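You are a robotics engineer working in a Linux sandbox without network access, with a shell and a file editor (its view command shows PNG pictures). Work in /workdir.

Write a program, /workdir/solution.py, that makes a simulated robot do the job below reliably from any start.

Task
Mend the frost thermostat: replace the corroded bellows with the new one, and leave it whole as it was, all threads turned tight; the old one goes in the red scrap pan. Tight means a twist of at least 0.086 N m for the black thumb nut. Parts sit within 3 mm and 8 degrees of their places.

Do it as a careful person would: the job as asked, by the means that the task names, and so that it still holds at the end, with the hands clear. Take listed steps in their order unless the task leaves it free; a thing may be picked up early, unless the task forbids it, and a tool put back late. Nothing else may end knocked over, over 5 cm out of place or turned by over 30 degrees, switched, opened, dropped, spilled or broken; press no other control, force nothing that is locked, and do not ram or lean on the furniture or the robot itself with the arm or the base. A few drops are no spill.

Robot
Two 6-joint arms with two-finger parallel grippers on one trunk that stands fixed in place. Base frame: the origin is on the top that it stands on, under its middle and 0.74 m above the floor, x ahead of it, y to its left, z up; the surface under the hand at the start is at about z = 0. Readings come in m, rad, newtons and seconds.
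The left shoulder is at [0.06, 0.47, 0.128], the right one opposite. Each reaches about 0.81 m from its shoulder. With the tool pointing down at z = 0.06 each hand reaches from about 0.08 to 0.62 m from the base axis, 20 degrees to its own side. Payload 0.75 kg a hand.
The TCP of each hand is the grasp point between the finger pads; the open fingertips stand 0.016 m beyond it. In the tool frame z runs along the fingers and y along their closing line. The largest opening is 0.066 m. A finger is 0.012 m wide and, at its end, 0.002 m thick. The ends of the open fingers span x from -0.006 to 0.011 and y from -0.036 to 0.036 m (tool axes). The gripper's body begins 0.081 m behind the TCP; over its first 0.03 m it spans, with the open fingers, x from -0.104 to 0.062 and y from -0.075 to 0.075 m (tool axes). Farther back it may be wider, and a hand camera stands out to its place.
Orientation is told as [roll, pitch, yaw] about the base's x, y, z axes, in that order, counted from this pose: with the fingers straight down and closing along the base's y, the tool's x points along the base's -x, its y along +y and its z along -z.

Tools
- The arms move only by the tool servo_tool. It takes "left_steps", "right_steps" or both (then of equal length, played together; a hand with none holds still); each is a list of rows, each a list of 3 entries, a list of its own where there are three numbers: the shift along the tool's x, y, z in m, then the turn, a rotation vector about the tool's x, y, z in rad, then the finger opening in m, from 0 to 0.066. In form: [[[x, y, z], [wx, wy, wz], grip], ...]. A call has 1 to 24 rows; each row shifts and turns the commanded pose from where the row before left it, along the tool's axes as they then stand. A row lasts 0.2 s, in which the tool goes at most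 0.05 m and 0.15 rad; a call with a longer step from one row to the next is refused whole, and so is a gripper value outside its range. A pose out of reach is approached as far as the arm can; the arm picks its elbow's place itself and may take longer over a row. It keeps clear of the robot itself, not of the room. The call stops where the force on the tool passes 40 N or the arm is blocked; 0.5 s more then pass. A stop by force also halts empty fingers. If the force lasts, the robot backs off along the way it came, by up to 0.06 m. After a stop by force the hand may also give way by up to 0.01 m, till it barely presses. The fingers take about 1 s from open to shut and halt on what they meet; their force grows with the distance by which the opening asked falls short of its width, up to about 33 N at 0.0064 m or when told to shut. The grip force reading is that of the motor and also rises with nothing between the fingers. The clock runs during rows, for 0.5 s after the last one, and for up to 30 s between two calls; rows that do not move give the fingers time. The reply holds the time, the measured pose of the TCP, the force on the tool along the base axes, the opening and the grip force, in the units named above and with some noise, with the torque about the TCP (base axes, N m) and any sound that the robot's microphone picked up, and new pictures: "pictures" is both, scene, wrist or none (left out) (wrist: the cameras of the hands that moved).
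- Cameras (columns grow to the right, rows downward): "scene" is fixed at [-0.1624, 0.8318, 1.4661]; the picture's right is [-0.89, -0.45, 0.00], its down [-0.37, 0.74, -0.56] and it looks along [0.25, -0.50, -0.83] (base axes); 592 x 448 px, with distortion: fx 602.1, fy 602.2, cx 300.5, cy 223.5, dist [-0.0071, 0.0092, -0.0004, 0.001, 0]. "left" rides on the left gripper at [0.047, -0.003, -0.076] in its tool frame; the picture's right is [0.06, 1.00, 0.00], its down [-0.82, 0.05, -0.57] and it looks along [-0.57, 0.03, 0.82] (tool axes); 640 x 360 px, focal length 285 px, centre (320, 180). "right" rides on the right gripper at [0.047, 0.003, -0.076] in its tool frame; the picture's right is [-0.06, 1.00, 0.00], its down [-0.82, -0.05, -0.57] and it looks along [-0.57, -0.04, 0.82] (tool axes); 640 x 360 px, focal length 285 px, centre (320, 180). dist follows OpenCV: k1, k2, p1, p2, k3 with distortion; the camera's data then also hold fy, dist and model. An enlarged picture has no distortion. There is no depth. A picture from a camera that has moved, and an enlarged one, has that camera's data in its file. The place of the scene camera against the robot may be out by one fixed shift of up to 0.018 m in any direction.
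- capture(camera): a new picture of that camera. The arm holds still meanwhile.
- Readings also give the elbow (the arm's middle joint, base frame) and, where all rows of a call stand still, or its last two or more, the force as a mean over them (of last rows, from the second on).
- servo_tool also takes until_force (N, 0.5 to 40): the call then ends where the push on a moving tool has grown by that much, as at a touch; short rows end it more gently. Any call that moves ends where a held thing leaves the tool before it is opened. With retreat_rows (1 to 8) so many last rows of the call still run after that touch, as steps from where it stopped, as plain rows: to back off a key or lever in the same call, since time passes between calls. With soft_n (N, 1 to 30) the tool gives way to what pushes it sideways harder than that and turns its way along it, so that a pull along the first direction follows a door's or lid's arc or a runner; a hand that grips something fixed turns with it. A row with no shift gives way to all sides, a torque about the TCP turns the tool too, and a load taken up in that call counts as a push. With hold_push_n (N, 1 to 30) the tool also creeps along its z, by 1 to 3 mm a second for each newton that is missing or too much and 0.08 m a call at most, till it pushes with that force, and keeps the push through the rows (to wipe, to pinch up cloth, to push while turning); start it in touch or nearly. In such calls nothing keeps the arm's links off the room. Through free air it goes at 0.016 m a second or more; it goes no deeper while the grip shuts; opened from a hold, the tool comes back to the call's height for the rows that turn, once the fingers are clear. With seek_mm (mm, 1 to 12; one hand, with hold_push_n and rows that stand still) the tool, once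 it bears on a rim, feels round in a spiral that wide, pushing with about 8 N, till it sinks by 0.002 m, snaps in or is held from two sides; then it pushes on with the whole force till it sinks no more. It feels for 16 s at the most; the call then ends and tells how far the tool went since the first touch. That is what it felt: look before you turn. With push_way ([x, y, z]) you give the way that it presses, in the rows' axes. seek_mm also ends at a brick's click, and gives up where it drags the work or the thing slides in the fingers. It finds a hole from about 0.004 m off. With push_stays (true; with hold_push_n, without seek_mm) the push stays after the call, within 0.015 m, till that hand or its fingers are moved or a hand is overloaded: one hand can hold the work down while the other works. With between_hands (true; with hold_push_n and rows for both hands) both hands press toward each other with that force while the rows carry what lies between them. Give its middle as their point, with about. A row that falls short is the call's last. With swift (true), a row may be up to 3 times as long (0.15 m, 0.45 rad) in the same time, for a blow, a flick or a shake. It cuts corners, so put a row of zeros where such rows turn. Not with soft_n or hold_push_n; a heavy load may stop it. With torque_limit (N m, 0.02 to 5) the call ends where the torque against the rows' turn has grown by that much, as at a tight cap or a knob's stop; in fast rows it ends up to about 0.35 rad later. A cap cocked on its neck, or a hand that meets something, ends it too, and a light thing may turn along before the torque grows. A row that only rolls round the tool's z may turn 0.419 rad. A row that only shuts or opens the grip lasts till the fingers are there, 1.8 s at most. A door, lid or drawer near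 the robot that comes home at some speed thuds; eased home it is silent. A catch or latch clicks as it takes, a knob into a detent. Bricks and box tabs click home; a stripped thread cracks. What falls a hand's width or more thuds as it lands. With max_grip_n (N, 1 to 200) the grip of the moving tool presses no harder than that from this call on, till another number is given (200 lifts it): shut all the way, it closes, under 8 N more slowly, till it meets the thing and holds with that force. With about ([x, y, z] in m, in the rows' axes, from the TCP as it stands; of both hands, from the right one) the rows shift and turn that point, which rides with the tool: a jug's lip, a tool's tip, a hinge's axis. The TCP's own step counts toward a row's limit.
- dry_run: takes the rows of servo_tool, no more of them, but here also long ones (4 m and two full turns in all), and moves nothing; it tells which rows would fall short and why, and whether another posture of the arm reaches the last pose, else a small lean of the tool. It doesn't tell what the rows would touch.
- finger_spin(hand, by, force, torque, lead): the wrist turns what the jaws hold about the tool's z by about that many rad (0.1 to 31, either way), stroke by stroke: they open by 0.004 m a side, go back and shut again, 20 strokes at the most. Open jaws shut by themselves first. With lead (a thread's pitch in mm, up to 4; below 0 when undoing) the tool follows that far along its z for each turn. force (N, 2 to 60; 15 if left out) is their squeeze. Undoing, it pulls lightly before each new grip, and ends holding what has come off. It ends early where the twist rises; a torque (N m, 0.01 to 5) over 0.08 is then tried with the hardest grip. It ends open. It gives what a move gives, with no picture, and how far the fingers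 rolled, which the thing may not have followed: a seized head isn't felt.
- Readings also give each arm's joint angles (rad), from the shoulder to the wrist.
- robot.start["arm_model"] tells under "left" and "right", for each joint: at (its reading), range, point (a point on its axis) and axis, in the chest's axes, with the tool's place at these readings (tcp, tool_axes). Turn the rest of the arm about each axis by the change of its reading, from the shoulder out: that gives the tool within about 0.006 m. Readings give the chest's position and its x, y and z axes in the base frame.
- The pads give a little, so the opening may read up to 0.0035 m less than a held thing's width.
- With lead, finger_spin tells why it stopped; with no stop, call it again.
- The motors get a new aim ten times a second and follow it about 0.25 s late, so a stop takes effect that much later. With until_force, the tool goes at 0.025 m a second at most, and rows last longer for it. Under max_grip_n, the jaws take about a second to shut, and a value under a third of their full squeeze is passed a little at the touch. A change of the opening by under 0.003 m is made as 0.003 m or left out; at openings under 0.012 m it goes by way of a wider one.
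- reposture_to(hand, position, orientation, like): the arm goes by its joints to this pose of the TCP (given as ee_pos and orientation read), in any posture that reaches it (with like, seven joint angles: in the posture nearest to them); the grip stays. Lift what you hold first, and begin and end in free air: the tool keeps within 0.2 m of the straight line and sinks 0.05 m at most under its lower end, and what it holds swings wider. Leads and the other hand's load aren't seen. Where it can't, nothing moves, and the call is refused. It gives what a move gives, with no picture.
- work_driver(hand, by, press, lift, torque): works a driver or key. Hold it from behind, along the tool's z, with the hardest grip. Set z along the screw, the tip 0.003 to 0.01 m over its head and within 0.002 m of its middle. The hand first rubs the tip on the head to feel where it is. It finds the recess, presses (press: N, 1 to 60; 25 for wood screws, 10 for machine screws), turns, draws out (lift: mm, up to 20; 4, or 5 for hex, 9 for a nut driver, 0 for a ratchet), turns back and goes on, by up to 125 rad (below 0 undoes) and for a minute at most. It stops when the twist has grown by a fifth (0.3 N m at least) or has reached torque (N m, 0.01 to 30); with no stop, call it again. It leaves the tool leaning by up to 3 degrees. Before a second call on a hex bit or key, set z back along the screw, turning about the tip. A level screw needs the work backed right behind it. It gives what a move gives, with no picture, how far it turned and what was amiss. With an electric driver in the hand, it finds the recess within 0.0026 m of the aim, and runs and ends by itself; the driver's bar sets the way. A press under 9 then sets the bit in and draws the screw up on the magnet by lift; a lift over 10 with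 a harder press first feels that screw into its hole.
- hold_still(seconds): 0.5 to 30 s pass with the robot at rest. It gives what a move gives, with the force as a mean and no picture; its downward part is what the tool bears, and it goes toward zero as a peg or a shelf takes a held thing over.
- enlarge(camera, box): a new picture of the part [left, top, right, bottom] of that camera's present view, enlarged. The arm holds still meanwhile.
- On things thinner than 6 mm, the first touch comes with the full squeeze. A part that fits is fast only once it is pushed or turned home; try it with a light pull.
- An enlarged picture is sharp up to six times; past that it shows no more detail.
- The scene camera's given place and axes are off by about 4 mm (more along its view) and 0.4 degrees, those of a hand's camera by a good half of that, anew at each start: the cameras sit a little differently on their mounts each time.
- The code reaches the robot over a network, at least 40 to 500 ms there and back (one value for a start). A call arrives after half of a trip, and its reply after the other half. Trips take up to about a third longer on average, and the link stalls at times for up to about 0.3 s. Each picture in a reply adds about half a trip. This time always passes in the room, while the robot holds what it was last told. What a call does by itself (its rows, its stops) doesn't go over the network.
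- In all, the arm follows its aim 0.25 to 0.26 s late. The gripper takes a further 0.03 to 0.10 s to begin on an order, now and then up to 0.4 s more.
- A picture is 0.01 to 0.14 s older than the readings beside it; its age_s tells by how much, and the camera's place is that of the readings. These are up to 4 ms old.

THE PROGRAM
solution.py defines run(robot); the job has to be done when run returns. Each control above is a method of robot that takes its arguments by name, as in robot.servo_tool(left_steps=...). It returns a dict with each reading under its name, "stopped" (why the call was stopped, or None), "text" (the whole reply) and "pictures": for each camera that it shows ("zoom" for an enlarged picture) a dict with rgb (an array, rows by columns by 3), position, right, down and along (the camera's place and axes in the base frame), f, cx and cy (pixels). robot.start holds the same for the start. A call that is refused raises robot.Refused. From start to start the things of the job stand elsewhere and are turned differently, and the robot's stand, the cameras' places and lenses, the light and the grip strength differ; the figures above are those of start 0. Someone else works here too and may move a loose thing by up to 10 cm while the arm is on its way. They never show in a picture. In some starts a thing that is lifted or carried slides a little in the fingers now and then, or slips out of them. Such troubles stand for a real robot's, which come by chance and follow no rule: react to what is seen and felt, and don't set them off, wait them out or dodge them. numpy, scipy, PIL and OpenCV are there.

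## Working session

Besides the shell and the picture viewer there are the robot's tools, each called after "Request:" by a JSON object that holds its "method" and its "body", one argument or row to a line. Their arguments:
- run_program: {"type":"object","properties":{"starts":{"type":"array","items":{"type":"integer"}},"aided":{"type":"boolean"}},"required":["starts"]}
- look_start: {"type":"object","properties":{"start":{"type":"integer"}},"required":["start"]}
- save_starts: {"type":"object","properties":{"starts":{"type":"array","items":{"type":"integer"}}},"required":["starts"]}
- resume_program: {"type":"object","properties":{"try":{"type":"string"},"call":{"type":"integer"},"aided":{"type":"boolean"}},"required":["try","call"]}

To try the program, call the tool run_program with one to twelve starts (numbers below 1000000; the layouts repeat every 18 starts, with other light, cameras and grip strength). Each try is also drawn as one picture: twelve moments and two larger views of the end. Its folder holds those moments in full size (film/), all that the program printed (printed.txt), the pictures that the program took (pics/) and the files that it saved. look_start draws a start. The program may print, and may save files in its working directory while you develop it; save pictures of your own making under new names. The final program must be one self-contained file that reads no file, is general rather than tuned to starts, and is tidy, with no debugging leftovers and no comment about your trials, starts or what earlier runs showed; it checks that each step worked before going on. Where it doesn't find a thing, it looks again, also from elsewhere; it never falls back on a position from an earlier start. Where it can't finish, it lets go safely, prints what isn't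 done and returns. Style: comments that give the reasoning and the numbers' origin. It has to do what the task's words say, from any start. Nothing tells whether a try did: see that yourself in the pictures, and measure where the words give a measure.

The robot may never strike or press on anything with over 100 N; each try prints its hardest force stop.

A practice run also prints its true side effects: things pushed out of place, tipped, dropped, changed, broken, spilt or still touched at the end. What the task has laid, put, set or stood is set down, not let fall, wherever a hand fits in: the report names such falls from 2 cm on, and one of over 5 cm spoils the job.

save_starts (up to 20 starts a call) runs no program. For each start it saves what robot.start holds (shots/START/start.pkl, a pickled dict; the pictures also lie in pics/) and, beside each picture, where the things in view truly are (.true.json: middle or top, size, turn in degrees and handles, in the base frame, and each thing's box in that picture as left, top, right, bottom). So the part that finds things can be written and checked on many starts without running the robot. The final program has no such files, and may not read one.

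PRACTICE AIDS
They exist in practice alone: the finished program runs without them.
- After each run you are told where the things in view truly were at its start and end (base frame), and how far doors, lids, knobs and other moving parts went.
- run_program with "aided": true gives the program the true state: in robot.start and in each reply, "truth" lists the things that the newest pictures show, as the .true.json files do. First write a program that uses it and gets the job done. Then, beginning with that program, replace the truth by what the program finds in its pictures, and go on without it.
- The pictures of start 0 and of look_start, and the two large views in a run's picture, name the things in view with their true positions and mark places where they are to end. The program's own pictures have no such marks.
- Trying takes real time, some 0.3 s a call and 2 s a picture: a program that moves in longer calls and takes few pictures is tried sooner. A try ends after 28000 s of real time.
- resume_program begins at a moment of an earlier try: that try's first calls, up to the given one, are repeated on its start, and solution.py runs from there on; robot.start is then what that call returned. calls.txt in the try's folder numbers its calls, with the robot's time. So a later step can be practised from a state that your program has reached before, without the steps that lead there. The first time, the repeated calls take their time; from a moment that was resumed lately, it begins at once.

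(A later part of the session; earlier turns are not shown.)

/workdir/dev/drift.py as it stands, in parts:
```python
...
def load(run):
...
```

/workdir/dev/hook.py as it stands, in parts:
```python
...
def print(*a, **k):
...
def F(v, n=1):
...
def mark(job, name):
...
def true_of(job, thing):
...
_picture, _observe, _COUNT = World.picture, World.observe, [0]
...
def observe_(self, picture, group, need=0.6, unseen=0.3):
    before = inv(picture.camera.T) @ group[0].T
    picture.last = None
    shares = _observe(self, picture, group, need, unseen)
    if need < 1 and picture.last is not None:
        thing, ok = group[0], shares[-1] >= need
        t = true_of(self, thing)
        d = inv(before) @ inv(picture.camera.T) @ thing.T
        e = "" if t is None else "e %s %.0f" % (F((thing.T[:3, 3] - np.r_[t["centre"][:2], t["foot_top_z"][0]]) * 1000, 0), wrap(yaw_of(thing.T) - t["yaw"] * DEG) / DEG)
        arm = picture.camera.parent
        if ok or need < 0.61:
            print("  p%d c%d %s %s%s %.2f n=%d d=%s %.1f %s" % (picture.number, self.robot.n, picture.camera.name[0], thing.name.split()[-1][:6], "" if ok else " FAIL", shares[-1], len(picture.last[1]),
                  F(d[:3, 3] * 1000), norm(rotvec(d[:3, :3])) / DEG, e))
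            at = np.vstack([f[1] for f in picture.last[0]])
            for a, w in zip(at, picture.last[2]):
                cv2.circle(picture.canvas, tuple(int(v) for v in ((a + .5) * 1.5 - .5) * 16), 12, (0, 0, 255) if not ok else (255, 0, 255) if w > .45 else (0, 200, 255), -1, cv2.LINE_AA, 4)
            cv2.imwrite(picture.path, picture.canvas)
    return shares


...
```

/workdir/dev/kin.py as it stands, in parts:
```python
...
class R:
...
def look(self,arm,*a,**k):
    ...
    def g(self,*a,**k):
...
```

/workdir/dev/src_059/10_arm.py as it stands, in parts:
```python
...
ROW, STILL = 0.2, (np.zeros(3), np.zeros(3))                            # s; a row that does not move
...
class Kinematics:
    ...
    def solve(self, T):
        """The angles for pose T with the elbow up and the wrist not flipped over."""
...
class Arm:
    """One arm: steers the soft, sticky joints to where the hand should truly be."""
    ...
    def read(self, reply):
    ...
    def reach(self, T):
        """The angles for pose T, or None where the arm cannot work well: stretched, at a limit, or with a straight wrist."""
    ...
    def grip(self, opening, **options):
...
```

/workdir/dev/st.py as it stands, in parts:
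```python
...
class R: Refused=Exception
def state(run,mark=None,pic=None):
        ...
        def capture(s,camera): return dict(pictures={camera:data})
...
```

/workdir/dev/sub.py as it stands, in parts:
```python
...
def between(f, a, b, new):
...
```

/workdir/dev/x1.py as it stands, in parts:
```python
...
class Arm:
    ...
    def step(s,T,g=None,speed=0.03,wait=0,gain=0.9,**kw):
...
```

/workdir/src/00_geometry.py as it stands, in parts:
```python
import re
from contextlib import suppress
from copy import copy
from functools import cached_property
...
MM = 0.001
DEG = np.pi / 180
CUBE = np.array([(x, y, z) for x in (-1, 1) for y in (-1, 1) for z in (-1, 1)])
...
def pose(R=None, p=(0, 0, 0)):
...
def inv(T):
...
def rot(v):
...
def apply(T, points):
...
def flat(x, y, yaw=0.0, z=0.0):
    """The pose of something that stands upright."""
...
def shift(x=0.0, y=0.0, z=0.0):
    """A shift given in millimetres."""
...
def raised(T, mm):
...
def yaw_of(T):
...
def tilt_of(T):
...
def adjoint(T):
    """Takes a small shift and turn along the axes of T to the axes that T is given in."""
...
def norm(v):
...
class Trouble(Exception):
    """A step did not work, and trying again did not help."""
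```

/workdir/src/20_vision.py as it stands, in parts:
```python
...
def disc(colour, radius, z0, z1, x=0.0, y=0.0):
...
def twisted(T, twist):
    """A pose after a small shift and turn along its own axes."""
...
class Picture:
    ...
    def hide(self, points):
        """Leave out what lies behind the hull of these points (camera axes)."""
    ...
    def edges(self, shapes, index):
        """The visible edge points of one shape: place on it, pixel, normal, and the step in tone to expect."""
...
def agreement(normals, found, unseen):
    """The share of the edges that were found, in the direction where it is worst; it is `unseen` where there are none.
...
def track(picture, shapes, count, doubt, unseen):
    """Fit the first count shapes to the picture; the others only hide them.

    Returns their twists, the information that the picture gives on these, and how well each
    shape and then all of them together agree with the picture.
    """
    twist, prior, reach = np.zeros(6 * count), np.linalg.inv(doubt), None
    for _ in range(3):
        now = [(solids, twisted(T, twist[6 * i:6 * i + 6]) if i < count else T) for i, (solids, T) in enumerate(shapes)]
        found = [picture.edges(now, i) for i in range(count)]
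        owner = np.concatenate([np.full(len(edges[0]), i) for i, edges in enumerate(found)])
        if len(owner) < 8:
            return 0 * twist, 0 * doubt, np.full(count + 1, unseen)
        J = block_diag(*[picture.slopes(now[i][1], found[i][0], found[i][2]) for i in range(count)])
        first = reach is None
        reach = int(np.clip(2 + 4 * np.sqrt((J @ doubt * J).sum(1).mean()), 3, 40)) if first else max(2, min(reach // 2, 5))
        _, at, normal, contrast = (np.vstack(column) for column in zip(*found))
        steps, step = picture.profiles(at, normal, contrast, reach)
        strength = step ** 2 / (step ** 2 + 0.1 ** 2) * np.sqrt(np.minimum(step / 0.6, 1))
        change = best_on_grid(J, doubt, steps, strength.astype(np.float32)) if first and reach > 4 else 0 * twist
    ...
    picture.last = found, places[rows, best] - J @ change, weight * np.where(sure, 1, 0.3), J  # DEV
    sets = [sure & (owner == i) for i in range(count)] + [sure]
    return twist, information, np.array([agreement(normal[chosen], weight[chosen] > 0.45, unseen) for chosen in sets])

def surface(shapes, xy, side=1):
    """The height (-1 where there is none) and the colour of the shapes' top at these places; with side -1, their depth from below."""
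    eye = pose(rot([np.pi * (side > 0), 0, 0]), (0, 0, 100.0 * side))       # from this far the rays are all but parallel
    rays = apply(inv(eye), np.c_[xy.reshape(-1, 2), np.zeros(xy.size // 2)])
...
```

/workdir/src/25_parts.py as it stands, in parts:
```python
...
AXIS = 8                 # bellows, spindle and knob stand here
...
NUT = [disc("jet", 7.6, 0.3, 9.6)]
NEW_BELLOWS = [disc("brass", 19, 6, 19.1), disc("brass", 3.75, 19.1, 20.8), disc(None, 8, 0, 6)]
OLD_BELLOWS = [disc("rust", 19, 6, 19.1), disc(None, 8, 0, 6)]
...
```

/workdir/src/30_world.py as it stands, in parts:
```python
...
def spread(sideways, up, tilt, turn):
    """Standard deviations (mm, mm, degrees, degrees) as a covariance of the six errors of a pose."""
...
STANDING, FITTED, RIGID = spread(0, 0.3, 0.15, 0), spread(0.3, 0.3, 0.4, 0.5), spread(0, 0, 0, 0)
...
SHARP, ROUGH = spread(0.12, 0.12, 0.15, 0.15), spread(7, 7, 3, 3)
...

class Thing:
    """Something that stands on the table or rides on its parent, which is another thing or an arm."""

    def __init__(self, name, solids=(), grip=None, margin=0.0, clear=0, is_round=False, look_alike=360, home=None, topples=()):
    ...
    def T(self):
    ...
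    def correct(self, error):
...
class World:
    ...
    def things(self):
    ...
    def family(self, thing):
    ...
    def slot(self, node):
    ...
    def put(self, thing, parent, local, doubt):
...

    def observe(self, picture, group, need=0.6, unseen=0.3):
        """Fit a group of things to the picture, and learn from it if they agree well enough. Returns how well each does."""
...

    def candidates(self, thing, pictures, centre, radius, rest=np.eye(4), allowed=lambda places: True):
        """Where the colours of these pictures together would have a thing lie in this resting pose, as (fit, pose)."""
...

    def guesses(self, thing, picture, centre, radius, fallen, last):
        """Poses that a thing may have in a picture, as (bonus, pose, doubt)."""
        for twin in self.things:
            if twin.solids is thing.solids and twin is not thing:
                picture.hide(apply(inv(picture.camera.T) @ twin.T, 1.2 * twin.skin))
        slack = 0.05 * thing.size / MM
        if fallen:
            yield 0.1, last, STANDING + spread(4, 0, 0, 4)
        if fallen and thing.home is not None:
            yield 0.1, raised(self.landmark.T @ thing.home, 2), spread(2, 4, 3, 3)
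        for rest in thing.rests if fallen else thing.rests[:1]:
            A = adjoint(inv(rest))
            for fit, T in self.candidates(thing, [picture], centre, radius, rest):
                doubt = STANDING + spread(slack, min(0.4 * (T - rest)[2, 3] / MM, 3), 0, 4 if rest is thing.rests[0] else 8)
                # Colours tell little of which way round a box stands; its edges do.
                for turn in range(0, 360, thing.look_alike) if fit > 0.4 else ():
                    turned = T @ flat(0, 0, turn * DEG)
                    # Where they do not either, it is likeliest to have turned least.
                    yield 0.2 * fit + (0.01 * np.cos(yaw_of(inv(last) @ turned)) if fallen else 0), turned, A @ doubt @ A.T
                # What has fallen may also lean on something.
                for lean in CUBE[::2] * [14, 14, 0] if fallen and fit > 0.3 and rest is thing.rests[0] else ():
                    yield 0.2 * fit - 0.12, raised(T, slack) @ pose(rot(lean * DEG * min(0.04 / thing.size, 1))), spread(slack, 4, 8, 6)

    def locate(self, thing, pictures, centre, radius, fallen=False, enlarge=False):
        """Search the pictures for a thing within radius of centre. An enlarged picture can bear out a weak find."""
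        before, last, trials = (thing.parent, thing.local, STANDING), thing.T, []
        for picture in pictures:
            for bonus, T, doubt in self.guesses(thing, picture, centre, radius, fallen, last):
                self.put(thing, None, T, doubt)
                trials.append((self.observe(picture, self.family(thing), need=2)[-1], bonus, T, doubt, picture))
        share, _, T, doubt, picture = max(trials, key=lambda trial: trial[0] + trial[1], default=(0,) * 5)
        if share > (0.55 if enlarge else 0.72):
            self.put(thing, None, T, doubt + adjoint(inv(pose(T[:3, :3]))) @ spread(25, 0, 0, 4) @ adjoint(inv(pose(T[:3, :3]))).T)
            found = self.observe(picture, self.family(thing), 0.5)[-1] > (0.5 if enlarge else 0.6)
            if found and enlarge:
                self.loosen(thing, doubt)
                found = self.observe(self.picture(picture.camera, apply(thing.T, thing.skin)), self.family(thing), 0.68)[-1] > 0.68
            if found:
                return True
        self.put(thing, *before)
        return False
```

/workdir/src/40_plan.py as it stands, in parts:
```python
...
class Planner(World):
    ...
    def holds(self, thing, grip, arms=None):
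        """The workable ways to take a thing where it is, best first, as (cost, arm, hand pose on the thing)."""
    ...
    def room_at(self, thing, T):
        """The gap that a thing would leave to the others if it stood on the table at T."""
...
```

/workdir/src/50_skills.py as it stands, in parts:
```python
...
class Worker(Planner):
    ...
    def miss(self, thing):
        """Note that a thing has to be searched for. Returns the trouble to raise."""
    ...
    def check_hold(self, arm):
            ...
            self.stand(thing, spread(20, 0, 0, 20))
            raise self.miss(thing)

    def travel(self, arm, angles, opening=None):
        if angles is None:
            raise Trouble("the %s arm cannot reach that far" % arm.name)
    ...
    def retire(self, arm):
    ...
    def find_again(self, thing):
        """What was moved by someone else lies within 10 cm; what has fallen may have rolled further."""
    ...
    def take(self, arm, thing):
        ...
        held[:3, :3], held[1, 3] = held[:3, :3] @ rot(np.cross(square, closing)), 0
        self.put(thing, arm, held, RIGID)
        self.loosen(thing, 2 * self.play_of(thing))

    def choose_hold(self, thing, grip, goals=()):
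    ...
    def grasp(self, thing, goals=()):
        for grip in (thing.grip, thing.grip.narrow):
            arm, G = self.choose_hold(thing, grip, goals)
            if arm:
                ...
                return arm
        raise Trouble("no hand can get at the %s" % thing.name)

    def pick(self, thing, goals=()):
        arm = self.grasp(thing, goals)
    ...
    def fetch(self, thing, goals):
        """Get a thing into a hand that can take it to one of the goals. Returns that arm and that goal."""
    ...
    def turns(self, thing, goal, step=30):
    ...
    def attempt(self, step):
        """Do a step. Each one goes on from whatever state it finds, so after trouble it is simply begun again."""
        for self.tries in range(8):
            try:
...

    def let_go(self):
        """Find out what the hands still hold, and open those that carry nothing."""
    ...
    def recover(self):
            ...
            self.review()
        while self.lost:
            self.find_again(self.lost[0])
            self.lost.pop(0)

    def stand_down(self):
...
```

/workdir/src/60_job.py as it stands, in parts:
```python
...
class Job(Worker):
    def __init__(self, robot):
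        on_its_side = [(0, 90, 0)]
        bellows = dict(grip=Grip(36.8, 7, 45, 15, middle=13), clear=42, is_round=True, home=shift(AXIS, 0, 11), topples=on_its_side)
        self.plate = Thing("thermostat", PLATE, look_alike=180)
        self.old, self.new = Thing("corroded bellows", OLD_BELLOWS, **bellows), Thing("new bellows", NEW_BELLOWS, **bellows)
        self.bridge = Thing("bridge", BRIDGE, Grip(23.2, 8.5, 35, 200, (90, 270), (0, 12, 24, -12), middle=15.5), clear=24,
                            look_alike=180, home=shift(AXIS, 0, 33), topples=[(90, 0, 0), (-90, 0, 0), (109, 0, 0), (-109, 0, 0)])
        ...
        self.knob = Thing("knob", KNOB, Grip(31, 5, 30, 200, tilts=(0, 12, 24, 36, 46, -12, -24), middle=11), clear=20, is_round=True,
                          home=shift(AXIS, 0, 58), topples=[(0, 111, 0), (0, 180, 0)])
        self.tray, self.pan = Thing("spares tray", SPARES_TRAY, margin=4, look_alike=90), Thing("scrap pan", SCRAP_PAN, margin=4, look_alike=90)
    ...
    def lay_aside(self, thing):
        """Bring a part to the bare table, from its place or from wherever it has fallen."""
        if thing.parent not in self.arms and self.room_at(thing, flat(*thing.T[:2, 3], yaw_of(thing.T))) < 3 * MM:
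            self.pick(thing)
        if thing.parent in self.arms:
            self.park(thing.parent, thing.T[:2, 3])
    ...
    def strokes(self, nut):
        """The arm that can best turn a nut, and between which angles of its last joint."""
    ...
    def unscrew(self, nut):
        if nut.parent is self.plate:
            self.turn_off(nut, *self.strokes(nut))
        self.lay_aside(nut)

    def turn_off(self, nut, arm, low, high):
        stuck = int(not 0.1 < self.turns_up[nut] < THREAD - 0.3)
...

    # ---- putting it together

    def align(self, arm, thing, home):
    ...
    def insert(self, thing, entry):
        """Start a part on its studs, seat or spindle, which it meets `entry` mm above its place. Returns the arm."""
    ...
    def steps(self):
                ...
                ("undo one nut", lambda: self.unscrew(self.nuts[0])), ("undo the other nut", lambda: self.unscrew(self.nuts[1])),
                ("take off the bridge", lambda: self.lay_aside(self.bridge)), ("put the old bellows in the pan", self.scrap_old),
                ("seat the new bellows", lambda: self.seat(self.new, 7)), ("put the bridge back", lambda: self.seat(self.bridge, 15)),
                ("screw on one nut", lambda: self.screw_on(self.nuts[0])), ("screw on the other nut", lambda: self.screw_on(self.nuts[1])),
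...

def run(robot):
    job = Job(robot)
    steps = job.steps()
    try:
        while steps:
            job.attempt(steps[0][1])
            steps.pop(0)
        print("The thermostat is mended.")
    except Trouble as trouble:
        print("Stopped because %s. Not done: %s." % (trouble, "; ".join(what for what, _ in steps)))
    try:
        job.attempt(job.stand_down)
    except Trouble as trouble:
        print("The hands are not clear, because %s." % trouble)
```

```bash
cd /workdir; for r in runs/*; do if [ -f $r/calls.txt ]; then n=$(grep -c "left the tool" $r/calls.txt); [ $n -gt 0 ] && echo $r $n; fi; done; head -5 runs/059_start110/calls.txt; cat dev/st.py
```

```text
1 5.2 s servo_tool
2 6.2 s servo_tool
3 11.4 s servo_tool
4 12.4 s servo_tool
5 12.5 s capture
# offline: job = state(run, mark or picture number)
import pickle,sys,glob
sys.path.insert(0,'/workdir/dev')
exec(''.join(open(f).read() for f in sorted(glob.glob('/workdir/src/*.py'))))
exec(open('/workdir/dev/hook.py').read().split('_picture, _observe')[0])
from drift import load
class R: Refused=Exception
def state(run,mark=None,pic=None):
    d=glob.glob('/workdir/runs/%s*'%run)[0]
    r=R();r.start=pickle.load(open(d+'/start.pkl','rb'));job=Job(r)
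    if pic is None: restore(job,pickle.load(open(d+'/state_%s.pkl'%mark,'rb')));return job
    e=[e for e in load(run) if e['number']==pic][0];restore(job,e['state'])
    data=dict(e['data']);data['rgb']=cv2.imdecode(data['rgb'],1)
    class Cam:
        def capture(s,camera): return dict(pictures={camera:data})
        def enlarge(s,camera,box): return dict(pictures={'zoom':data})
    r.capture=Cam().capture;r.enlarge=Cam().enlarge;r.truth=e['truth']
    cam=job.scene if e['camera']=='scene' else [a.camera for a in job.arms if a.name==e['camera']][0]
    return job,job.picture(cam)
```

```bash
cd /workdir; for r in 045_start13 050_start13 054_start104; do echo == $r; grep -n -B7 -A4 "left the tool" runs/$r/dev.txt | cut -c1-200 | head -40; done; sed -n 366,376p runs/059_start110/calls.txt; cat runs/059_start110/printed.txt | tail -20
```

```text
== 045_start13
8-     view (-15, 0) 228
9-     view (-30, 0) 241
10-     view (40, 0) 23
11-     view (0, 35) 303
12-     view (0, -35) 250
13-     view (0, 65) 294
14-     view (0, -65) 259
15:   [352] servo_tool stopped in row 13 (right hand): the held thing left the tool; the commanded pose is now the measured one | stopped in row 13 (right hand): the held thing left the tool; the comm
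16-Traceback (most recent call last):
17-  File "solution.py", line 1680, in run
18-    extra(job)
19-    ~~~~~^^^^^
== 050_start13
1-MARK 0 call 507 t 992.8
2-   start c516 nut [0.237, -0.083, 0.046] rel 101 0 plate [0.245, -0.111, 0.024] -75.0 0 tz 0.02 F 1.1,2.9,18.7 w 0.0138
3-    8:0.04/0.0/13.8 16:0.05/0.0/13.8 24:0.05/0.1/13.8 32:0.14/0.3/13.8 40:0.26/0.8/13.8
4-    c522 nut [0.237, -0.082, 0.046] rel 62 0 plate [0.245, -0.111, 0.025] -75.0 0 tz 0.26 F -1.9,-4.7,11.4 w 0.0138
5-    48:0.28/1.1/13.9 56:0.22/1.0/13.9 64:0.27/0.9/13.8 72:0.31/1.1/13.9 80:0.19/1.0/14.3
6-    c528 nut [0.235, -0.081, 0.046] rel 52 0 plate [0.233, -0.111, 0.024] -95.0 0 tz 0.19 F 0.9,2.0,16.7 w 0.0143
7:   [533] servo_tool stopped in row 3 (right hand): the held thing left the tool; the commanded pose is now the measured one | stopped in row 3 (right hand): the held thing left the tool; the command
8-    88:0.25/0.4/14.6 96:0.06/-0.3/14.2 104:0.14/0.5/13.6 112:0.13/0.2/13.6 120:-0.04/0.0/0.0
9-    c534 nut [0.241, -0.069, 0.046] rel 53 0 plate [0.238, -0.099, 0.025] -97.0 0 tz -0.04 F -1.6,-2.2,-0.8 w 0.0000
10-    128:-0.02/0.2/0.0 136:0.00/0.2/0.0 144:-0.01/0.2/0.0 152:-0.01/0.2/0.0 160:0.00/0.0/0.0
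11-    c540 nut [0.241, -0.069, 0.046] rel 53 0 plate [0.238, -0.099, 0.025] -97.0 0 tz 0.00 F 1.5,1.1,0.0 w 0.0000
== 054_start104
173-  p74 c344 l thermo 0.87 n=92 d=0.4,0.1,0.1 0.1 e 1,-1,0 -0
174-  p74 c344 l nut 0.96 n=38 d=-0.1,-0.1,-1.0 0.0 e 1,0,-1 -114
175-MARK 6 call 344 t 681.4
176-STEP 6 take off the bridge real 1478
177-  p75 c346 l thermo 0.95 n=473 d=-0.9,-0.3,-0.7 0.2 e 2,-1,0 -0
178-   hover -0.8,1.4,2.1 0.13,-0.24,-0.24 0.6,-1.6,-0.4,-0.1,-0.0,0.4
179-   shut bridge 0.0230
180:   [353] servo_tool stopped in row 10 (left hand): the held thing left the tool; the commanded pose is now the measured one | stopped in row 10 (left hand): the held thing left the tool; the comma
181-   TROUBLE something has slipped from the left hand
182-  p76 c357 l bridge 0.86 n=156 d=0.1,0.2,-0.2 0.6 e 3,-1,-0 179
183-  p77 c358 l bridge 0.87 n=346 d=-0.1,0.3,-0.7 0.3 e 3,-2,-0 179
184-MARK 7 call 358 t 709.4
366 745.8 s servo_tool
367 748.8 s servo_tool
368 750.4 s servo_tool
369 752.4 s servo_tool
370 754.2 s servo_tool
371 754.5 s capture
372 757.5 s servo_tool
373 759.6 s hold_still
374 760.8 s servo_tool
375 763.8 s servo_tool
376 763.9 s capture
EXC <run_path>.Trouble: no hand can get at the new bellows
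```

```bash
cd /workdir; cat dev/sub.py; grep STEP runs/058_start1/dev.txt runs/059_start110/dev.txt | cut -c1-120; cat dev/kall.sh; sed -n 1,200p dev/kin.py
```

```text
import glob
def sub(f, a, b, n=1):
    path=glob.glob('/workdir/src/%s*.py'%f)[0]
    s=open(path).read(); assert s.count(a)>=1, (path,a)
    assert n==0 or s.count(a)==1, ('many',path,a)
    open(path,'w').write(s.replace(a,b))
def between(f, a, b, new):
    path=glob.glob('/workdir/src/%s*.py'%f)[0]
    s=open(path).read(); assert s.count(a)==1,(s.count(a),a); i=s.index(a); j=s.index(b,i+1) if b else len(s)
    open(path,'w').write(s[:i]+new+s[j:])
runs/059_start110/dev.txt:STEP 0 find the things real 0
runs/059_start110/dev.txt:STEP 1 see them from close by real 25
runs/059_start110/dev.txt:STEP 2 take off the knob real 96
runs/059_start110/dev.txt:STEP 3 take off the cover real 314
runs/059_start110/dev.txt:STEP 4 undo one nut real 491
runs/059_start110/dev.txt:STEP 5 undo the other nut real 975
runs/059_start110/dev.txt:STEP 6 take off the bridge real 1425
runs/059_start110/dev.txt:STEP 7 put the old bellows in the pan real 1464
runs/059_start110/dev.txt:STEP 8 seat the new bellows real 1512
cd /workdir; export OMP_NUM_THREADS=1; (python3 dev/kin.py 0 1 2 3 4 5 6 7 8 > /tmp/k0.txt 2>&1 &  python3 dev/kin.py 9 10 11 12 13 14 15 16 17 > /tmp/k1.txt 2>&1; wait); cat /tmp/k0.txt /tmp/k1.txt | sed "s/ | /|/g" | cut -c1-${W:-420}
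# kinematic dry run of the whole plan on the true layouts: python3 dev/kin.py 0 1 2 ...
import pickle,sys,os,time,traceback,glob
sys.path.insert(0,'/workdir/dev');from lay import layout
exec(''.join(open(f).read() for f in sorted(glob.glob('/workdir/src/*.py'))).replace(" print(\"  "," (lambda *a:0)(\"  "))
np.set_printoptions(precision=2,suppress=True,linewidth=200)
class R:
    Refused=Exception
def play(self,steps,end,**k):
    end=end[-1]
    self.aim=end;self.q=end-SAG;self.calls=getattr(self,'calls',0)+1;self.time+=.5+.2*len(steps)
    if self.opening>0:self.width=self.opening
Arm.play=play;Arm.learn_ease=lambda *a:None
def stride(self,*t,**k):
    self.calls=getattr(self,'calls',0)+1;self.q=t[-1];self.aim=self.q+SAG
    assert (np.abs(self.q-self.kin.limits.mean(1))<np.ptp(self.kin.limits,axis=1)/2).all(),self.q
    if self.opening>0:self.width=self.opening
Arm.stride=stride;Arm.push=lambda *a,**k:None
def shut_on(self,arm,thing,grip): arm.opening=0;arm.width=grip.width;arm.hold=grip
Job.shut_on=shut_on;Job.search=lambda *a,**k:True;Job.observe=lambda *a,**k:[1.0]
PIC={}
def look(self,arm,*a,**k):
    if arm.name not in PIC: PIC[arm.name]=Picture(self.robot.start["pictures"][arm.name])
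    return PIC[arm.name]
Job.look=look
Job.pull_off=lambda self,arm,thing:self.take(arm,thing)
def comes_away(self,arm,nut):
    self.take(arm,nut);self.rise(arm,12);return True
Job.comes_away=comes_away
_twist=Job.twist
def twist(self,arm,nut,angle,press,**k):
    _twist(self,arm,nut,angle,press,**k);return angle>0 and self.turns_up[nut]<0
Job.twist=twist
def push(self,force,*a,**k):
    if force[2]<-10:self.heard+='heard: snap'
Arm.push=push
LOG=[]
def wrapm(name,fmt):
    f=getattr(Job,name)
    def g(self,*a,**k):
        r=f(self,*a,**k);LOG.append(fmt(self,r,*a));return r
    setattr(Job,name,g)
tilt=lambda T:np.arccos(np.clip(-T[2,2],-1,1))/DEG
wrapm('two_holds',lambda s,r,lo,up,g,p,sp:'%s%s(%.0f) x%.0f t%.0f/%.0f'%(up.name[0],r[1].name[0].upper(),r[0],r[2][0,3]/MM,tilt(r[2]),tilt(r[3])) if r[1] else 'inf')
wrapm('slide',lambda s,r,g:'SLIDE %s'%r)
wrapm('strokes',lambda s,r,*a:'n%s%.0f'%(r[0].name[0].upper(),(r[2]-r[1])/DEG))
wrapm('parking',lambda s,r,arm,th,near:'P%s%s%.0f'%(th.name[0],arm.name[0].upper(),norm(r[:2,3]-near)/MM))
wrapm('fetch',lambda s,r,th,g:'F%s%s t%.0f'%(th.name[0],r[0].name[0].upper(),tilt(r[0].T)))
exec(open('/workdir/dev/kin_extra.py').read())
for s in map(int,sys.argv[1:]):
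    r=R();r.start=pickle.load(open(f'/workdir/shots/{s}/start.pkl','rb'));d=layout(s)
    if s%18!=10: d.update(layout(s%18+18))
    else: d['spares tray']=dict(centre=[-.006,.287],yaw=-57)
    job=Job(r);LOG.clear();t0=time.time()
    if 'new bellows' not in d: d['new bellows']=d.get('spares tray',dict(centre=[.2,-.25],yaw=0))
    if 'spares tray' not in d: d['spares tray']=d['new bellows']
    if 'scrap pan' not in d: d['scrap pan']=dict(centre=d['red scrap pan']['top'],yaw=d['red scrap pan']['yaw'])
    for th,n in ((job.plate,'vented cover'),(job.tray,'spares tray'),(job.pan,'scrap pan'),(job.leaflet,'leaflet'),(job.new,'new bellows')):
        if n in d: job.put(th,None,flat(*d[n]['centre'][:2],d[n]['yaw']*DEG)@shift(y=-30 if n=='leaflet' else 0,z=4 if th is job.new else 0),STANDING)
    for a in job.arms: a.stride(a.rest)
    try:
        for what,step in job.steps()[1:]: step()
    except Exception as e:
        LOG.append('!! %s: %s'%(what,e if isinstance(e,Trouble) else ' / '.join(l.strip() for l in traceback.format_exc().split('\n')[-4:])))
    print(s,'%.0fs'%(time.time()-t0),' | '.join(LOG),flush=True)
```

```bash
cd /workdir; python3 - <<'E'
import sys; sys.path.insert(0,'/workdir/dev'); from sub import *
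sub('00','''    """A step did not work, and trying again did not help."""
''','''    """A step has not worked."""


class Hidden(Trouble):
    """A part is out of sight or out of reach where it has fallen."""
''')
sub('50','''        for grip in (thing.grip, thing.grip.narrow):
''','''        for grip in () if thing in self.lost else (thing.grip, thing.grip.narrow):
''')
sub('50','''        raise Trouble("no hand can get at the %s" % thing.name)

    def pick''','''        self.miss(thing)
        raise Hidden("no hand can get at the %s" % thing.name)

    def pick''')
between('50','''        for self.tries in range(8):''','''    def let_go''','''        troubles = []
        while len(troubles) < 8 and sum(isinstance(trouble, Hidden) for trouble in troubles) < 2:
            self.tries = len(troubles)
            try:
                if troubles:
                    self.recover()
                return step()
            except (Trouble, self.robot.Refused, ValueError) as trouble:
                print("   TROUBLE", trouble if isinstance(trouble, Trouble) else traceback.format_exc())  # DEV
                troubles.append(trouble if isinstance(trouble, Trouble) else Trouble(trouble))
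        raise troubles[-1]

''')
sub('50','''        while self.lost:
            self.find_again(self.lost[0])
            self.lost.pop(0)
''','''        self.lost = [thing for thing in self.lost if not self.find_again(thing)]
''')
sub('60','''        if thing.parent not in self.arms and self.room_at(thing, flat(*thing.T[:2, 3], yaw_of(thing.T))) < 3 * MM:
            self.pick(thing)
''','''        if thing in self.lost or thing.parent not in self.arms and self.room_at(thing, flat(*thing.T[:2, 3], yaw_of(thing.T))) < 3 * MM:
            self.pick(thing)
''')
sub('60','''            self.turn_off(nut, *self.strokes(nut))
        self.lay_aside(nut)
''','''            self.turn_off(nut, *self.strokes(nut))
        with suppress(Hidden):       # a nut that has rolled under the bridge must wait till that is off
            self.lay_aside(nut)
''')
sub('60','''    # ---- putting it together
''','''    def clear_plate(self):
        for part in [self.new] * (self.new.parent is not None) + self.nuts:
            self.lay_aside(part)

    # ---- putting it together
''')
sub('60','''self.scrap_old),
                ("seat the new''','''self.scrap_old),
                ("clear the plate", self.clear_plate), ("seat the new''')
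between('60','''def run(robot):''','''        print("The thermostat is mended.")''','''def run(robot):
    job = Job(robot)
    steps, setbacks = job.steps(), 0
    try:
        while steps:
            try:
                job.attempt(steps[0][1])
                steps.pop(0)
            except Hidden:
                # A nut that falls on its way back may roll under the bridge, which then has to come off again.
                if setbacks == 2 or job.bridge.parent is not job.plate or not set(job.lost) & set(job.nuts):
                    raise
                steps, setbacks = job.steps()[4:], setbacks + 1
''')
E
grep -n "lost" src/*.py | cut -c1-170; ls runs/058_start1/*.pkl runs/057_start1/*.pkl; grep -h MARK runs/05[78]_start1/dev.txt; cat dev/show.sh
```

```text
src/45_dial.py:16:        self.reach = 29      # degrees; under half the figures' spacing, as long as the knob has not been lost
src/50_skills.py:11:        self.lost, self.tries = [], 0
src/50_skills.py:22:        self.lost += [thing] * (thing not in self.lost)
src/50_skills.py:171:        for grip in () if thing in self.lost else (thing.grip, thing.grip.narrow):
src/50_skills.py:276:        if self.tries > 1 and not self.lost:
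src/50_skills.py:278:        self.lost = [thing for thing in self.lost if not self.find_again(thing)]
src/60_job.py:230:        if thing in self.lost or thing.parent not in self.arms and self.room_at(thing, flat(*thing.T[:2, 3], yaw_of(thing.T))) < 3 * MM:
src/60_job.py:497:                if setbacks == 2 or job.bridge.parent is not job.plate or not set(job.lost) & set(job.nuts):
runs/057_start1/dry.pkl
runs/057_start1/start.pkl
runs/057_start1/state_0.pkl
runs/058_start1/dry.pkl
runs/058_start1/start.pkl
runs/058_start1/state_0.pkl
MARK 0 call 0 t 0
MARK 0 call 0 t 0
# usage: sh dev/show.sh run [grep -v pattern]
cut -c1-${W:-150} /workdir/runs/$1*/dev.txt | grep -v "^  File\|^    [a-z~^(]\|^  *[~^]*$\|^MARK" | grep -v "${2:-zzzz}"
```

```bash
cd /workdir; python3 - <<'E'
import sys; sys.path.insert(0,'/workdir/dev'); from sub import *
sub('60','''        if thing in self.lost or thing.parent not in self.arms and self.room_at(thing, flat(*thing.T[:2, 3], yaw_of(thing.T))) < 3 * MM:
''','''        if thing.parent not in self.arms and (thing in self.lost or self.room_at(thing, flat(*thing.T[:2, 3], yaw_of(thing.T))) < 3 * MM):
''')
sub('50','''        self.put(thing, arm, held, RIGID)
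''','''        self.put(thing, arm, held, RIGID)
        self.lost = [other for other in self.lost if other is not thing]
''')
E
cat > dev/stress.py <<'E'


# ---- stress harness: emulated slip-outs at a random carried distance
import os, random
_start = int(os.getcwd().split("start")[-1]) if "start" in os.getcwd() else -1
_rng, ARMED, JOB = random.Random(globals().get("SEED", 0) * 1000 + _start), [None], [None]
_play = Arm.play


def truth_of(job, thing):
    job.robot.capture(camera="scene")
    t = true_of(job, thing)
    if t is None: return "not in scene truth"
    return "at %s on plate %s yaw %s tilt %s z %s" % (F(np.array(t["centre"]) * 1000, 0), F(apply(inv(job.plate.T), t["centre"]) * 1000, 0), t["yaw"], t.get("tilt"), t["foot_top_z"])


def play_(self, steps, aims, **options):
    job = JOB[0]
    if ARMED[0] is not None and job.load(self) and self.opening == self.told_opening:
        for k, (move, turn) in enumerate(steps):
            ARMED[0] -= norm(move)
            if ARMED[0] < 0:
                ARMED[0], thing, w = None, job.load(self), min(self.width + 0.008, 0.066)
                steps, aims = steps + [STILL] * 2, aims + aims[-1:] * 2
                rows = [[np.asarray(m).tolist(), np.asarray(t).tolist(), 0.0 if i < k else w] for i, (m, t) in enumerate(steps[:k + 2])]
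                reply = job.robot.servo_tool(**{self.name + "_steps": rows + [[[0, 0, 0], [0, 0, 0], 0.0]]})
                self.aim = aims[k + 1]; self.read(reply)
                print("   DROP", thing.name, "from", (inv(job.plate.T) @ thing.T)[:3, 3] / MM, "->", truth_of(job, thing))
                raise Trouble("something has slipped from the %s hand" % self.name)
    return _play(self, steps, aims, **options)


Arm.play = play_


def carry_in(job, thing):
    arm, goal = job.fetch(thing, job.turns(thing, job.plate.T @ thing.home))
    job.retire(arm.other)
    job.travel(arm, arm.reach(raised(goal @ inv(thing.local), thing.clear)))


def cycle(job, thing, count, limit=1200):
    JOB[0], t0 = job, time.time()
    for i in range(count):
        for name, step in (("in", lambda: carry_in(job, thing)), ("out", lambda: job.lay_aside(thing))):
            t1 = time.time()
            if t1 - t0 > limit: break
            far = norm((job.plate.T @ thing.home - thing.T)[:2, 3])
            ARMED[0] = _rng.uniform(0.01, 0.13) if name == "out" else _rng.uniform(0.4, 1) * (far + thing.clear * MM + thing.home[2, 3])
            mark(job, "%s_%d%s" % (thing.name.split()[-1], i, name))
            job.attempt(step)
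            print("CYCLE", thing.name, i, name, "tries", job.tries, "missed" if ARMED[0] is not None else "", "real %.0f" % (time.time() - t1))
    ARMED[0] = None
    job.attempt(lambda: job.lay_aside(thing))
E
grep -h MARK runs/059_start110/dev.txt runs/054_start104/dev.txt runs/059_start119/dev.txt runs/059_start122/dev.txt; python3 - <<'E'
import sys; sys.path.insert(0,'/workdir/dev')
from drift import load
e=load('059_start110')[-1]; print(e['truth'][:3])
E
```

```text
MARK 0 call 0 t 0
MARK 1 call 7 t 12.4
MARK 2 call 27 t 60.4
MARK 3 call 66 t 149.9
MARK 4 call 96 t 220.1
MARK 5 call 208 t 436.6
MARK 6 call 327 t 663.7
MARK 7 call 342 t 694.8
MARK 8 call 362 t 735.5
MARK 0 call 0 t 0
MARK 1 call 11 t 25.4
MARK 2 call 32 t 74.2
MARK 3 call 65 t 147.2
MARK 4 call 94 t 212.0
MARK 5 call 197 t 405.5
MARK 6 call 344 t 681.4
MARK 7 call 358 t 709.4
MARK 8 call 377 t 748.0
MARK 9 call 425 t 830.8
MARK 10 call 442 t 859.2
MARK 0 call 0 t 0
MARK 1 call 6 t 12.0
MARK 2 call 26 t 60.0
MARK 3 call 59 t 134.4
MARK 4 call 93 t 206.0
MARK 0 call 0 t 0
MARK 1 call 7 t 13.7
MARK 2 call 27 t 70.5
MARK 3 call 59 t 150.7
MARK 4 call 89 t 226.3
MARK 5 call 199 t 463.5
MARK 6 call 306 t 692.8
MARK 7 call 320 t 726.7
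MARK 8 call 339 t 772.1
MARK 9 call 365 t 823.5
MARK 10 call 393 t 873.8
[{'name': 'thermostat wall plate', 'centre': [0.367, 0.052, 0.025], 'size': [0.124, 0.056, 0.049], 'yaw': -51.0, 'tilt': 0, 'foot_top_z': [0.0, 0.049]}, {'name': 'new bellows', 'centre': [0.184, 0.253, 0.015], 'size': [0.038, 0.038, 0.021], 'yaw': 25.0, 'tilt': 180, 'foot_top_z': [0.004, 0.025]}, {'name': 'switch bridge', 'centre': [0.235, -0.032, 0.018], 'size': [0.094, 0.024, 0.035], 'yaw': -51.0, 'tilt': 0, 'foot_top_z': [0.0, 0.035]}]
```

```bash
cd /workdir; python3 - <<'E'
import sys; sys.path.insert(0,'/workdir/dev')
import cv2, numpy as np
from drift import load
L={e['number']:e for e in load('059_start110')}
ims=[cv2.imdecode(L[n]['data']['rgb'],1)[...,::-1] for n in (74,76,77,85)]
cv2.imwrite('/tmp/m.png',np.vstack([np.hstack(ims[:2]),np.hstack(ims[2:])]))
print([i.shape for i in ims])
E
```

```text
[(360, 640, 3), (360, 640, 3), (360, 640, 3), (360, 640, 3)]
```

View /tmp/m.png

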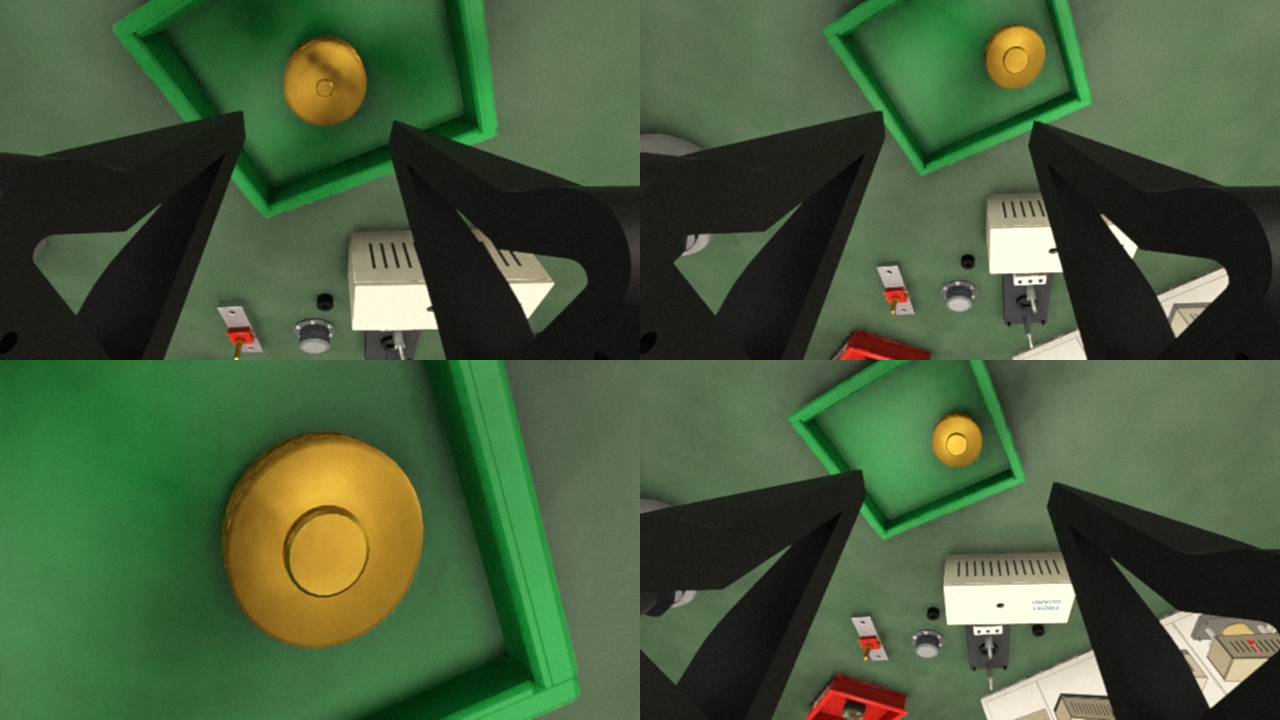

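```bash
cd /workdir; cp -r src dev/src_060; python3 - <<'E'
import sys; sys.path.insert(0,'/workdir/dev'); from sub import *
sub('20','''    Returns their twists, the information that the picture gives on these, and how well each
    shape and then all of them together agree with the picture.
''','''    Returns their twists, the information that the picture gives on these, and how well the picture shows
    the edges between like colours (which are faint) and those between unlike ones.
''')
sub('20','''            return 0 * twist, 0 * doubt, np.full(count + 1, unseen)''','''            return 0 * twist, 0 * doubt, 0.0, unseen''')
between('20','''    sets = [sure''','''

def surface''','''    return twist, information, weight[~sure].sum() / ((~sure).sum() + 4), agreement(normal[sure], weight[sure] > 0.45, unseen)
''')
sub('20','''        owner = np.concatenate([np.full(len(edges[0]), i) for i, edges in enumerate(found)])
        if len(owner) < 8:''','''        if sum(len(edges[0]) for edges in found) < 8:''')
sub('25','''disc("brass", 3.75, 19.1, 20.8), disc(None, 8, 0, 6)]''','''disc("brass", 3.75, 19.1, 20.8), disc(None, 8, 0.1, 6), disc("brass", 8, 0, 0.1)]''')
between('30','''    def observe(self''','''    def candidates''','''    def fit(self, picture, group, unseen=0.3):
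        """Fit a group of things to the picture, and learn nothing yet. See track() for what the result holds."""
        camera, others = picture.camera, [thing for thing in self.things if thing not in group]
        C = camera.T
        G = np.vstack([self.slope(thing) - adjoint(inv(thing.T) @ C) @ self.slope(camera) for thing in group])
        # Distance is judged by size, and sizes are known to some thousandths.
        depth = np.concatenate([np.r_[0.004 * (inv(thing.T) @ C)[:3, 3], 0, 0, 0] for thing in group])
        doubt = G @ self.P @ G.T + np.outer(depth, depth) + block_diag(*[ROUGH if thing.margin else SHARP for thing in group])
        return Fit(G, doubt, *track(picture, [(thing.solids, inv(C) @ thing.T) for thing in group + others], len(group), doubt, unseen))

    def observe(self, picture, group, need=0.6, unseen=0.3):
        """Learn from the picture if it agrees well enough with a group of things. Tells if it does."""
        for again in (True, False):
            slope, doubt, twist, information, _, share = self.fit(picture, group, unseen)
            self.share = share  # DEV
            if share < need:
                return False
            gain = self.P @ slope.T
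            for node, error in zip(self.nodes, (gain @ np.linalg.solve(doubt, twist)).reshape(-1, 6)):
                node.correct(error)
            # A large correction is only roughly linear: fit once more from there.
            if not again or norm(twist[:3]) < 4 * MM and norm(twist[3:6]) < 2 * DEG:
                self.P -= gain @ np.linalg.solve(np.eye(len(doubt)) + information @ doubt, information) @ gain.T
                self.P = (self.P + self.P.T) / 2
                return True

''')
sub('30','''

class Thing:''','''

Fit = namedtuple("Fit", "slope doubt twist information detail share")
Guess = namedtuple("Guess", "bonus T doubt picture fitted share", defaults=(None, 0.0))


class Thing:''')
sub('00','''import re
''','''import re
from collections import namedtuple
''')
between('30','''    def guesses(self''',None,'''    def guesses(self, thing, picture, centre, radius, fallen, last):
        """Poses that a thing may have in a picture, with a bonus for the likely ones."""
        for twin in self.things:
            if twin.solids is thing.solids and twin is not thing:
                picture.hide(apply(inv(picture.camera.T) @ twin.T, 1.2 * twin.skin))
        slack = 0.05 * thing.size / MM
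        if fallen:
            yield Guess(0.1, last, STANDING + spread(4, 0, 0, 4), picture)
        if fallen and thing.home is not None:
            yield Guess(0.1, raised(self.landmark.T @ thing.home, 2), spread(2, 4, 3, 3), picture)
        for rest in thing.rests if fallen else thing.rests[:1]:
            A = adjoint(inv(rest))
            for fit, T in self.candidates(thing, [picture], centre, radius, rest):
                doubt = STANDING + spread(slack, min(0.4 * (T - rest)[2, 3] / MM, 3), 0, 4 if rest is thing.rests[0] else 8)
                # Colours tell little of which way round a box stands; its edges do.
                for turn in range(0, 360, thing.look_alike) if fit > 0.4 else ():
                    turned = T @ flat(0, 0, turn * DEG)
                    # Where they do not either, it is likeliest to have turned least.
                    yield Guess(0.2 * fit + (0.01 * np.cos(yaw_of(inv(last) @ turned)) if fallen else 0), turned, A @ doubt @ A.T, picture)
                # What has fallen may also lean on something.
                for lean in CUBE[::2] * [14, 14, 0] if fallen and fit > 0.3 and rest is thing.rests[0] else ():
                    leaning = raised(T, slack) @ pose(rot(lean * DEG * min(0.04 / thing.size, 1)))
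                    yield Guess(0.2 * fit - 0.12, leaning, spread(slack, 4, 8, 6), picture)

    def rank(self, thing, guesses, detail):
        """Fit a thing from each guess; best first. The faint edges count with the weight `detail`."""
        ranked = []
        for guess in guesses:
            self.put(thing, None, guess.T, guess.doubt)
            fit = self.fit(guess.picture, self.family(thing))
            ranked.append((fit.share + detail * fit.detail + guess.bonus, guess._replace(fitted=twisted(guess.T, fit.twist[:6]), share=fit.share)))
        print("     rank", thing.name, " | ".join("%.2f %.2f b%.2f t%.0f %s" % (s, g.share, g.bonus, tilt_of(g.fitted) / DEG, F(g.fitted[:3, 3] / MM, 0)) for s, g in sorted(ranked, key=lambda entry: -entry[0])[:4]), len(ranked))  # DEV
        return [guess for _, guess in sorted(ranked, key=lambda entry: -entry[0])]

    def locate(self, thing, pictures, centre, radius, fallen=False, enlarge=False):
        """Search the pictures for a thing within radius of centre. An enlarged picture can bear out a weak find."""
        before, last = (thing.parent, thing.local, STANDING), thing.T
        guesses = self.rank(thing, [guess for picture in pictures for guess in self.guesses(thing, picture, centre, radius, fallen, last)], 0.1)
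        if enlarge and guesses and guesses[0].share > 0.55:
            close = self.picture(guesses[0].picture.camera, apply(guesses[0].fitted, thing.skin))
            rivals = [guess for guess in guesses if guess.share > 0.5 and norm((guess.fitted - guesses[0].fitted)[:3, 3]) < thing.size]
            guesses = self.rank(thing, [guess._replace(T=guess.fitted, doubt=guess.doubt / 4, picture=close) for guess in rivals[:12]], 0.4)
        if guesses and guesses[0].share > 0.7:
            # The picture tells where the thing is, and not where the camera is.
            _, T, doubt, picture, fitted, _ = guesses[0]
            upright = adjoint(inv(pose(T[:3, :3])))
            self.put(thing, None, fitted if enlarge else T, doubt + upright @ spread(25 / (1 + 4 * enlarge), 0, 0, 4) @ upright.T)
            if self.observe(picture, self.family(thing), 0.6):
                return True
        self.put(thing, *before)
        return False
''')
E
grep -n "observe(" src/*.py dev/kin.py | cut -c1-200
```

```text
src/30_world.py:171:    def observe(self, picture, group, need=0.6, unseen=0.3):
src/30_world.py:247:            if self.observe(picture, self.family(thing), 0.6):
src/50_skills.py:69:            self.observe(picture, self.family(self.landmark), 0.65)
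src/50_skills.py:76:        if self.observe(picture, self.family(thing), unseen=0.8)[-1] > 0.6:
src/50_skills.py:79:        return self.observe(picture, self.family(thing), need, unseen=0.8)[-1] > need
src/60_job.py:54:                        self.observe(picture, self.family(thing), 0.72)
src/60_job.py:70:                self.observe(picture, self.family(self.leaflet))
src/60_job.py:299:                fits.append(self.observe(picture, self.family(self.plate), need=2)[-1])
src/60_job.py:444:        share = self.observe(self.look(arm, part), [part], need=2, unseen=0.8)[0]
```

```bash
cd /workdir; python3 - <<'E'
import sys; sys.path.insert(0,'/workdir/dev'); from sub import *
between('30','''    def fit(self''','''    def candidates''','''    def fit(self, picture, group, unseen=0.3):
        """Fit a group of things to the picture, and work out what that would tell of all poses."""
        C, others = picture.camera.T, [thing for thing in self.things if thing not in group]
        G = np.vstack([self.slope(thing) - adjoint(inv(thing.T) @ C) @ self.slope(picture.camera) for thing in group])
        # Distance is judged by size, and sizes are known to some thousandths.
        depth = np.concatenate([np.r_[0.004 * (inv(thing.T) @ C)[:3, 3], 0, 0, 0] for thing in group])
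        gain = self.P @ G.T
        doubt = G @ gain + np.outer(depth, depth) + block_diag(*[ROUGH if thing.margin else SHARP for thing in group])
        twist, information, detail, share = track(picture, [(thing.solids, inv(C) @ thing.T) for thing in group + others], len(group), doubt, unseen)
        learnt = gain @ np.linalg.solve(np.eye(len(doubt)) + information @ doubt, information) @ gain.T
        return Fit(twist, gain @ np.linalg.solve(doubt, twist), learnt, detail, share)

    def observe(self, picture, group, need=0.6, unseen=0.3):
        """Learn from the picture if it agrees well enough with a group of things. Tells if it does."""
        for again in (True, False):
            fit = self.fit(picture, group, unseen)
            self.share = fit.share  # DEV
            if fit.share < need:
                return False
            for node in self.nodes:
                node.correct(fit.errors[self.slot(node)])
            # A large correction is only roughly linear: fit once more from there.
            if not again or norm(fit.twist[:3]) < 4 * MM and norm(fit.twist[3:6]) < 2 * DEG:
                self.P -= (fit.learnt + fit.learnt.T) / 2
                return True

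''')
sub('30','"slope doubt twist information detail share"','"twist errors learnt detail share"')
sub('30','''            ranked.append((fit.share + detail * fit.detail + guess.bonus, guess._replace(fitted=twisted(guess.T, fit.twist[:6]), share=fit.share)))
''','''            guess = guess._replace(T=twisted(guess.T, fit.errors[self.slot(thing)]), share=fit.share)
            ranked.append((fit.share + detail * fit.detail + guess.bonus, guess))
''')
sub('30','"bonus T doubt picture fitted share", defaults=(None, 0.0)','"bonus T doubt picture share", defaults=(0.0,)')
between('30','''        if enlarge and guesses''','''        self.put(thing, *before)''','''        if enlarge and guesses and guesses[0].share > 0.55:
            close = self.picture(guesses[0].picture.camera, apply(guesses[0].T, thing.skin))
            rivals = [guess for guess in guesses if guess.share > 0.5 and norm((guess.T - guesses[0].T)[:3, 3]) < thing.size]
            guesses = self.rank(thing, [guess._replace(picture=close) for guess in rivals[:12]], 0.4)
        if guesses and guesses[0].share > (0.68 if enlarge else 0.72):
            # The picture is to tell where the thing is, and not where the camera is.
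            _, T, doubt, picture, _ = guesses[0]
            upright = adjoint(inv(pose(T[:3, :3])))
            self.put(thing, None, T, doubt + upright @ spread(25, 0, 0, 4) @ upright.T)
            if self.observe(picture, self.family(thing)):
                return True
''')
sub('30','g.fitted','g.T',0)
sub('50','''        if self.observe(picture, self.family(thing), unseen=0.8)[-1] > 0.6:''','''        if self.observe(picture, self.family(thing), unseen=0.8):''')
sub('50','''self.family(thing), need, unseen=0.8)[-1] > need''','''self.family(thing), need, unseen=0.8)''')
sub('60','''self.observe(picture, self.family(self.plate), need=2)[-1]''','''self.fit(picture, self.family(self.plate)).share''')
sub('60','''self.observe(self.look(arm, part), [part], need=2, unseen=0.8)[0]''','''self.fit(self.look(arm, part), [part], unseen=0.8).share''')
sub('60','''        self.old, self.new = Thing("corroded bellows", OLD_BELLOWS, **bellows), Thing("new bellows", NEW_BELLOWS, **bellows)
''','''        self.old = Thing("corroded bellows", OLD_BELLOWS, topples=on_its_side, **bellows)
        self.new = Thing("new bellows", NEW_BELLOWS, topples=on_its_side + upside_down, **bellows)
''')
sub('60','''home=shift(AXIS, 0, 11), topples=on_its_side)''','''home=shift(AXIS, 0, 11))''')
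sub('60','''        on_its_side = [(0, 90, 0)]''','''        on_its_side, upside_down = [(0, 90, 0)], [(0, 180, 0)]''')
sub('60','''topples=[(0, 111, 0), (0, 180, 0)])''','''topples=[(0, 111, 0)] + upside_down)''')
s=open('dev/hook.py').read()
s=s.replace("    shares = _observe(self, picture, group, need, unseen)\n","    result = _observe(self, picture, group, need, unseen); shares = [self.share]\n").replace("    return shares\n","    return result\n")
open('dev/hook.py','w').write(s)
s=open('dev/kin.py').read()
s=s.replace("Job.observe=lambda *a,**k:[1.0]","Job.observe=lambda *a,**k:True;Job.fit=lambda *a,**k:Fit(0,0,0,0,1.0)")
open('dev/kin.py','w').write(s)
E
cat > dev/fliptest.py <<'E'
exec(open('/workdir/dev/st.py').read())
for n in (74,76,77,85):
    job,p=state('059_start110',pic=n)
    job.locate(job.new,[p],job.new.T[:2,3],0.1,True,False); print(n,tilt_of(job.new.T)/DEG)
E
OMP_NUM_THREADS=1 python3 dev/fliptest.py
```

```text
     rank new bellows 1.17 0.92 b0.21 t0 161,230,5 | 1.12 0.93 b0.17 t180 161,230,29 | 1.08 0.92 b0.12 t0 160,232,4 | 1.07 0.92 b0.11 t0 162,231,5 37
74 0.01
     rank new bellows 1.10 0.88 b0.17 t180 185,252,26 | 1.09 0.88 b0.20 t0 184,252,3 | 1.00 0.88 b0.08 t180 185,249,26 | 1.00 0.88 b0.08 t180 184,250,26 31
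76 180.0
     rank new bellows 1.17 0.96 b0.20 t0 184,252,2 | 1.17 0.96 b0.18 t180 185,253,25 | 1.09 0.96 b0.12 t0 183,252,2 | 1.09 0.96 b0.09 t180 183,253,25 37
77 0.14
     rank new bellows 1.09 0.88 b0.17 t180 186,251,25 | 1.07 0.87 b0.19 t0 185,252,3 | 1.00 0.88 b0.08 t180 186,249,25 | 0.99 0.87 b0.10 t0 184,252,3 28
85 180.0
```

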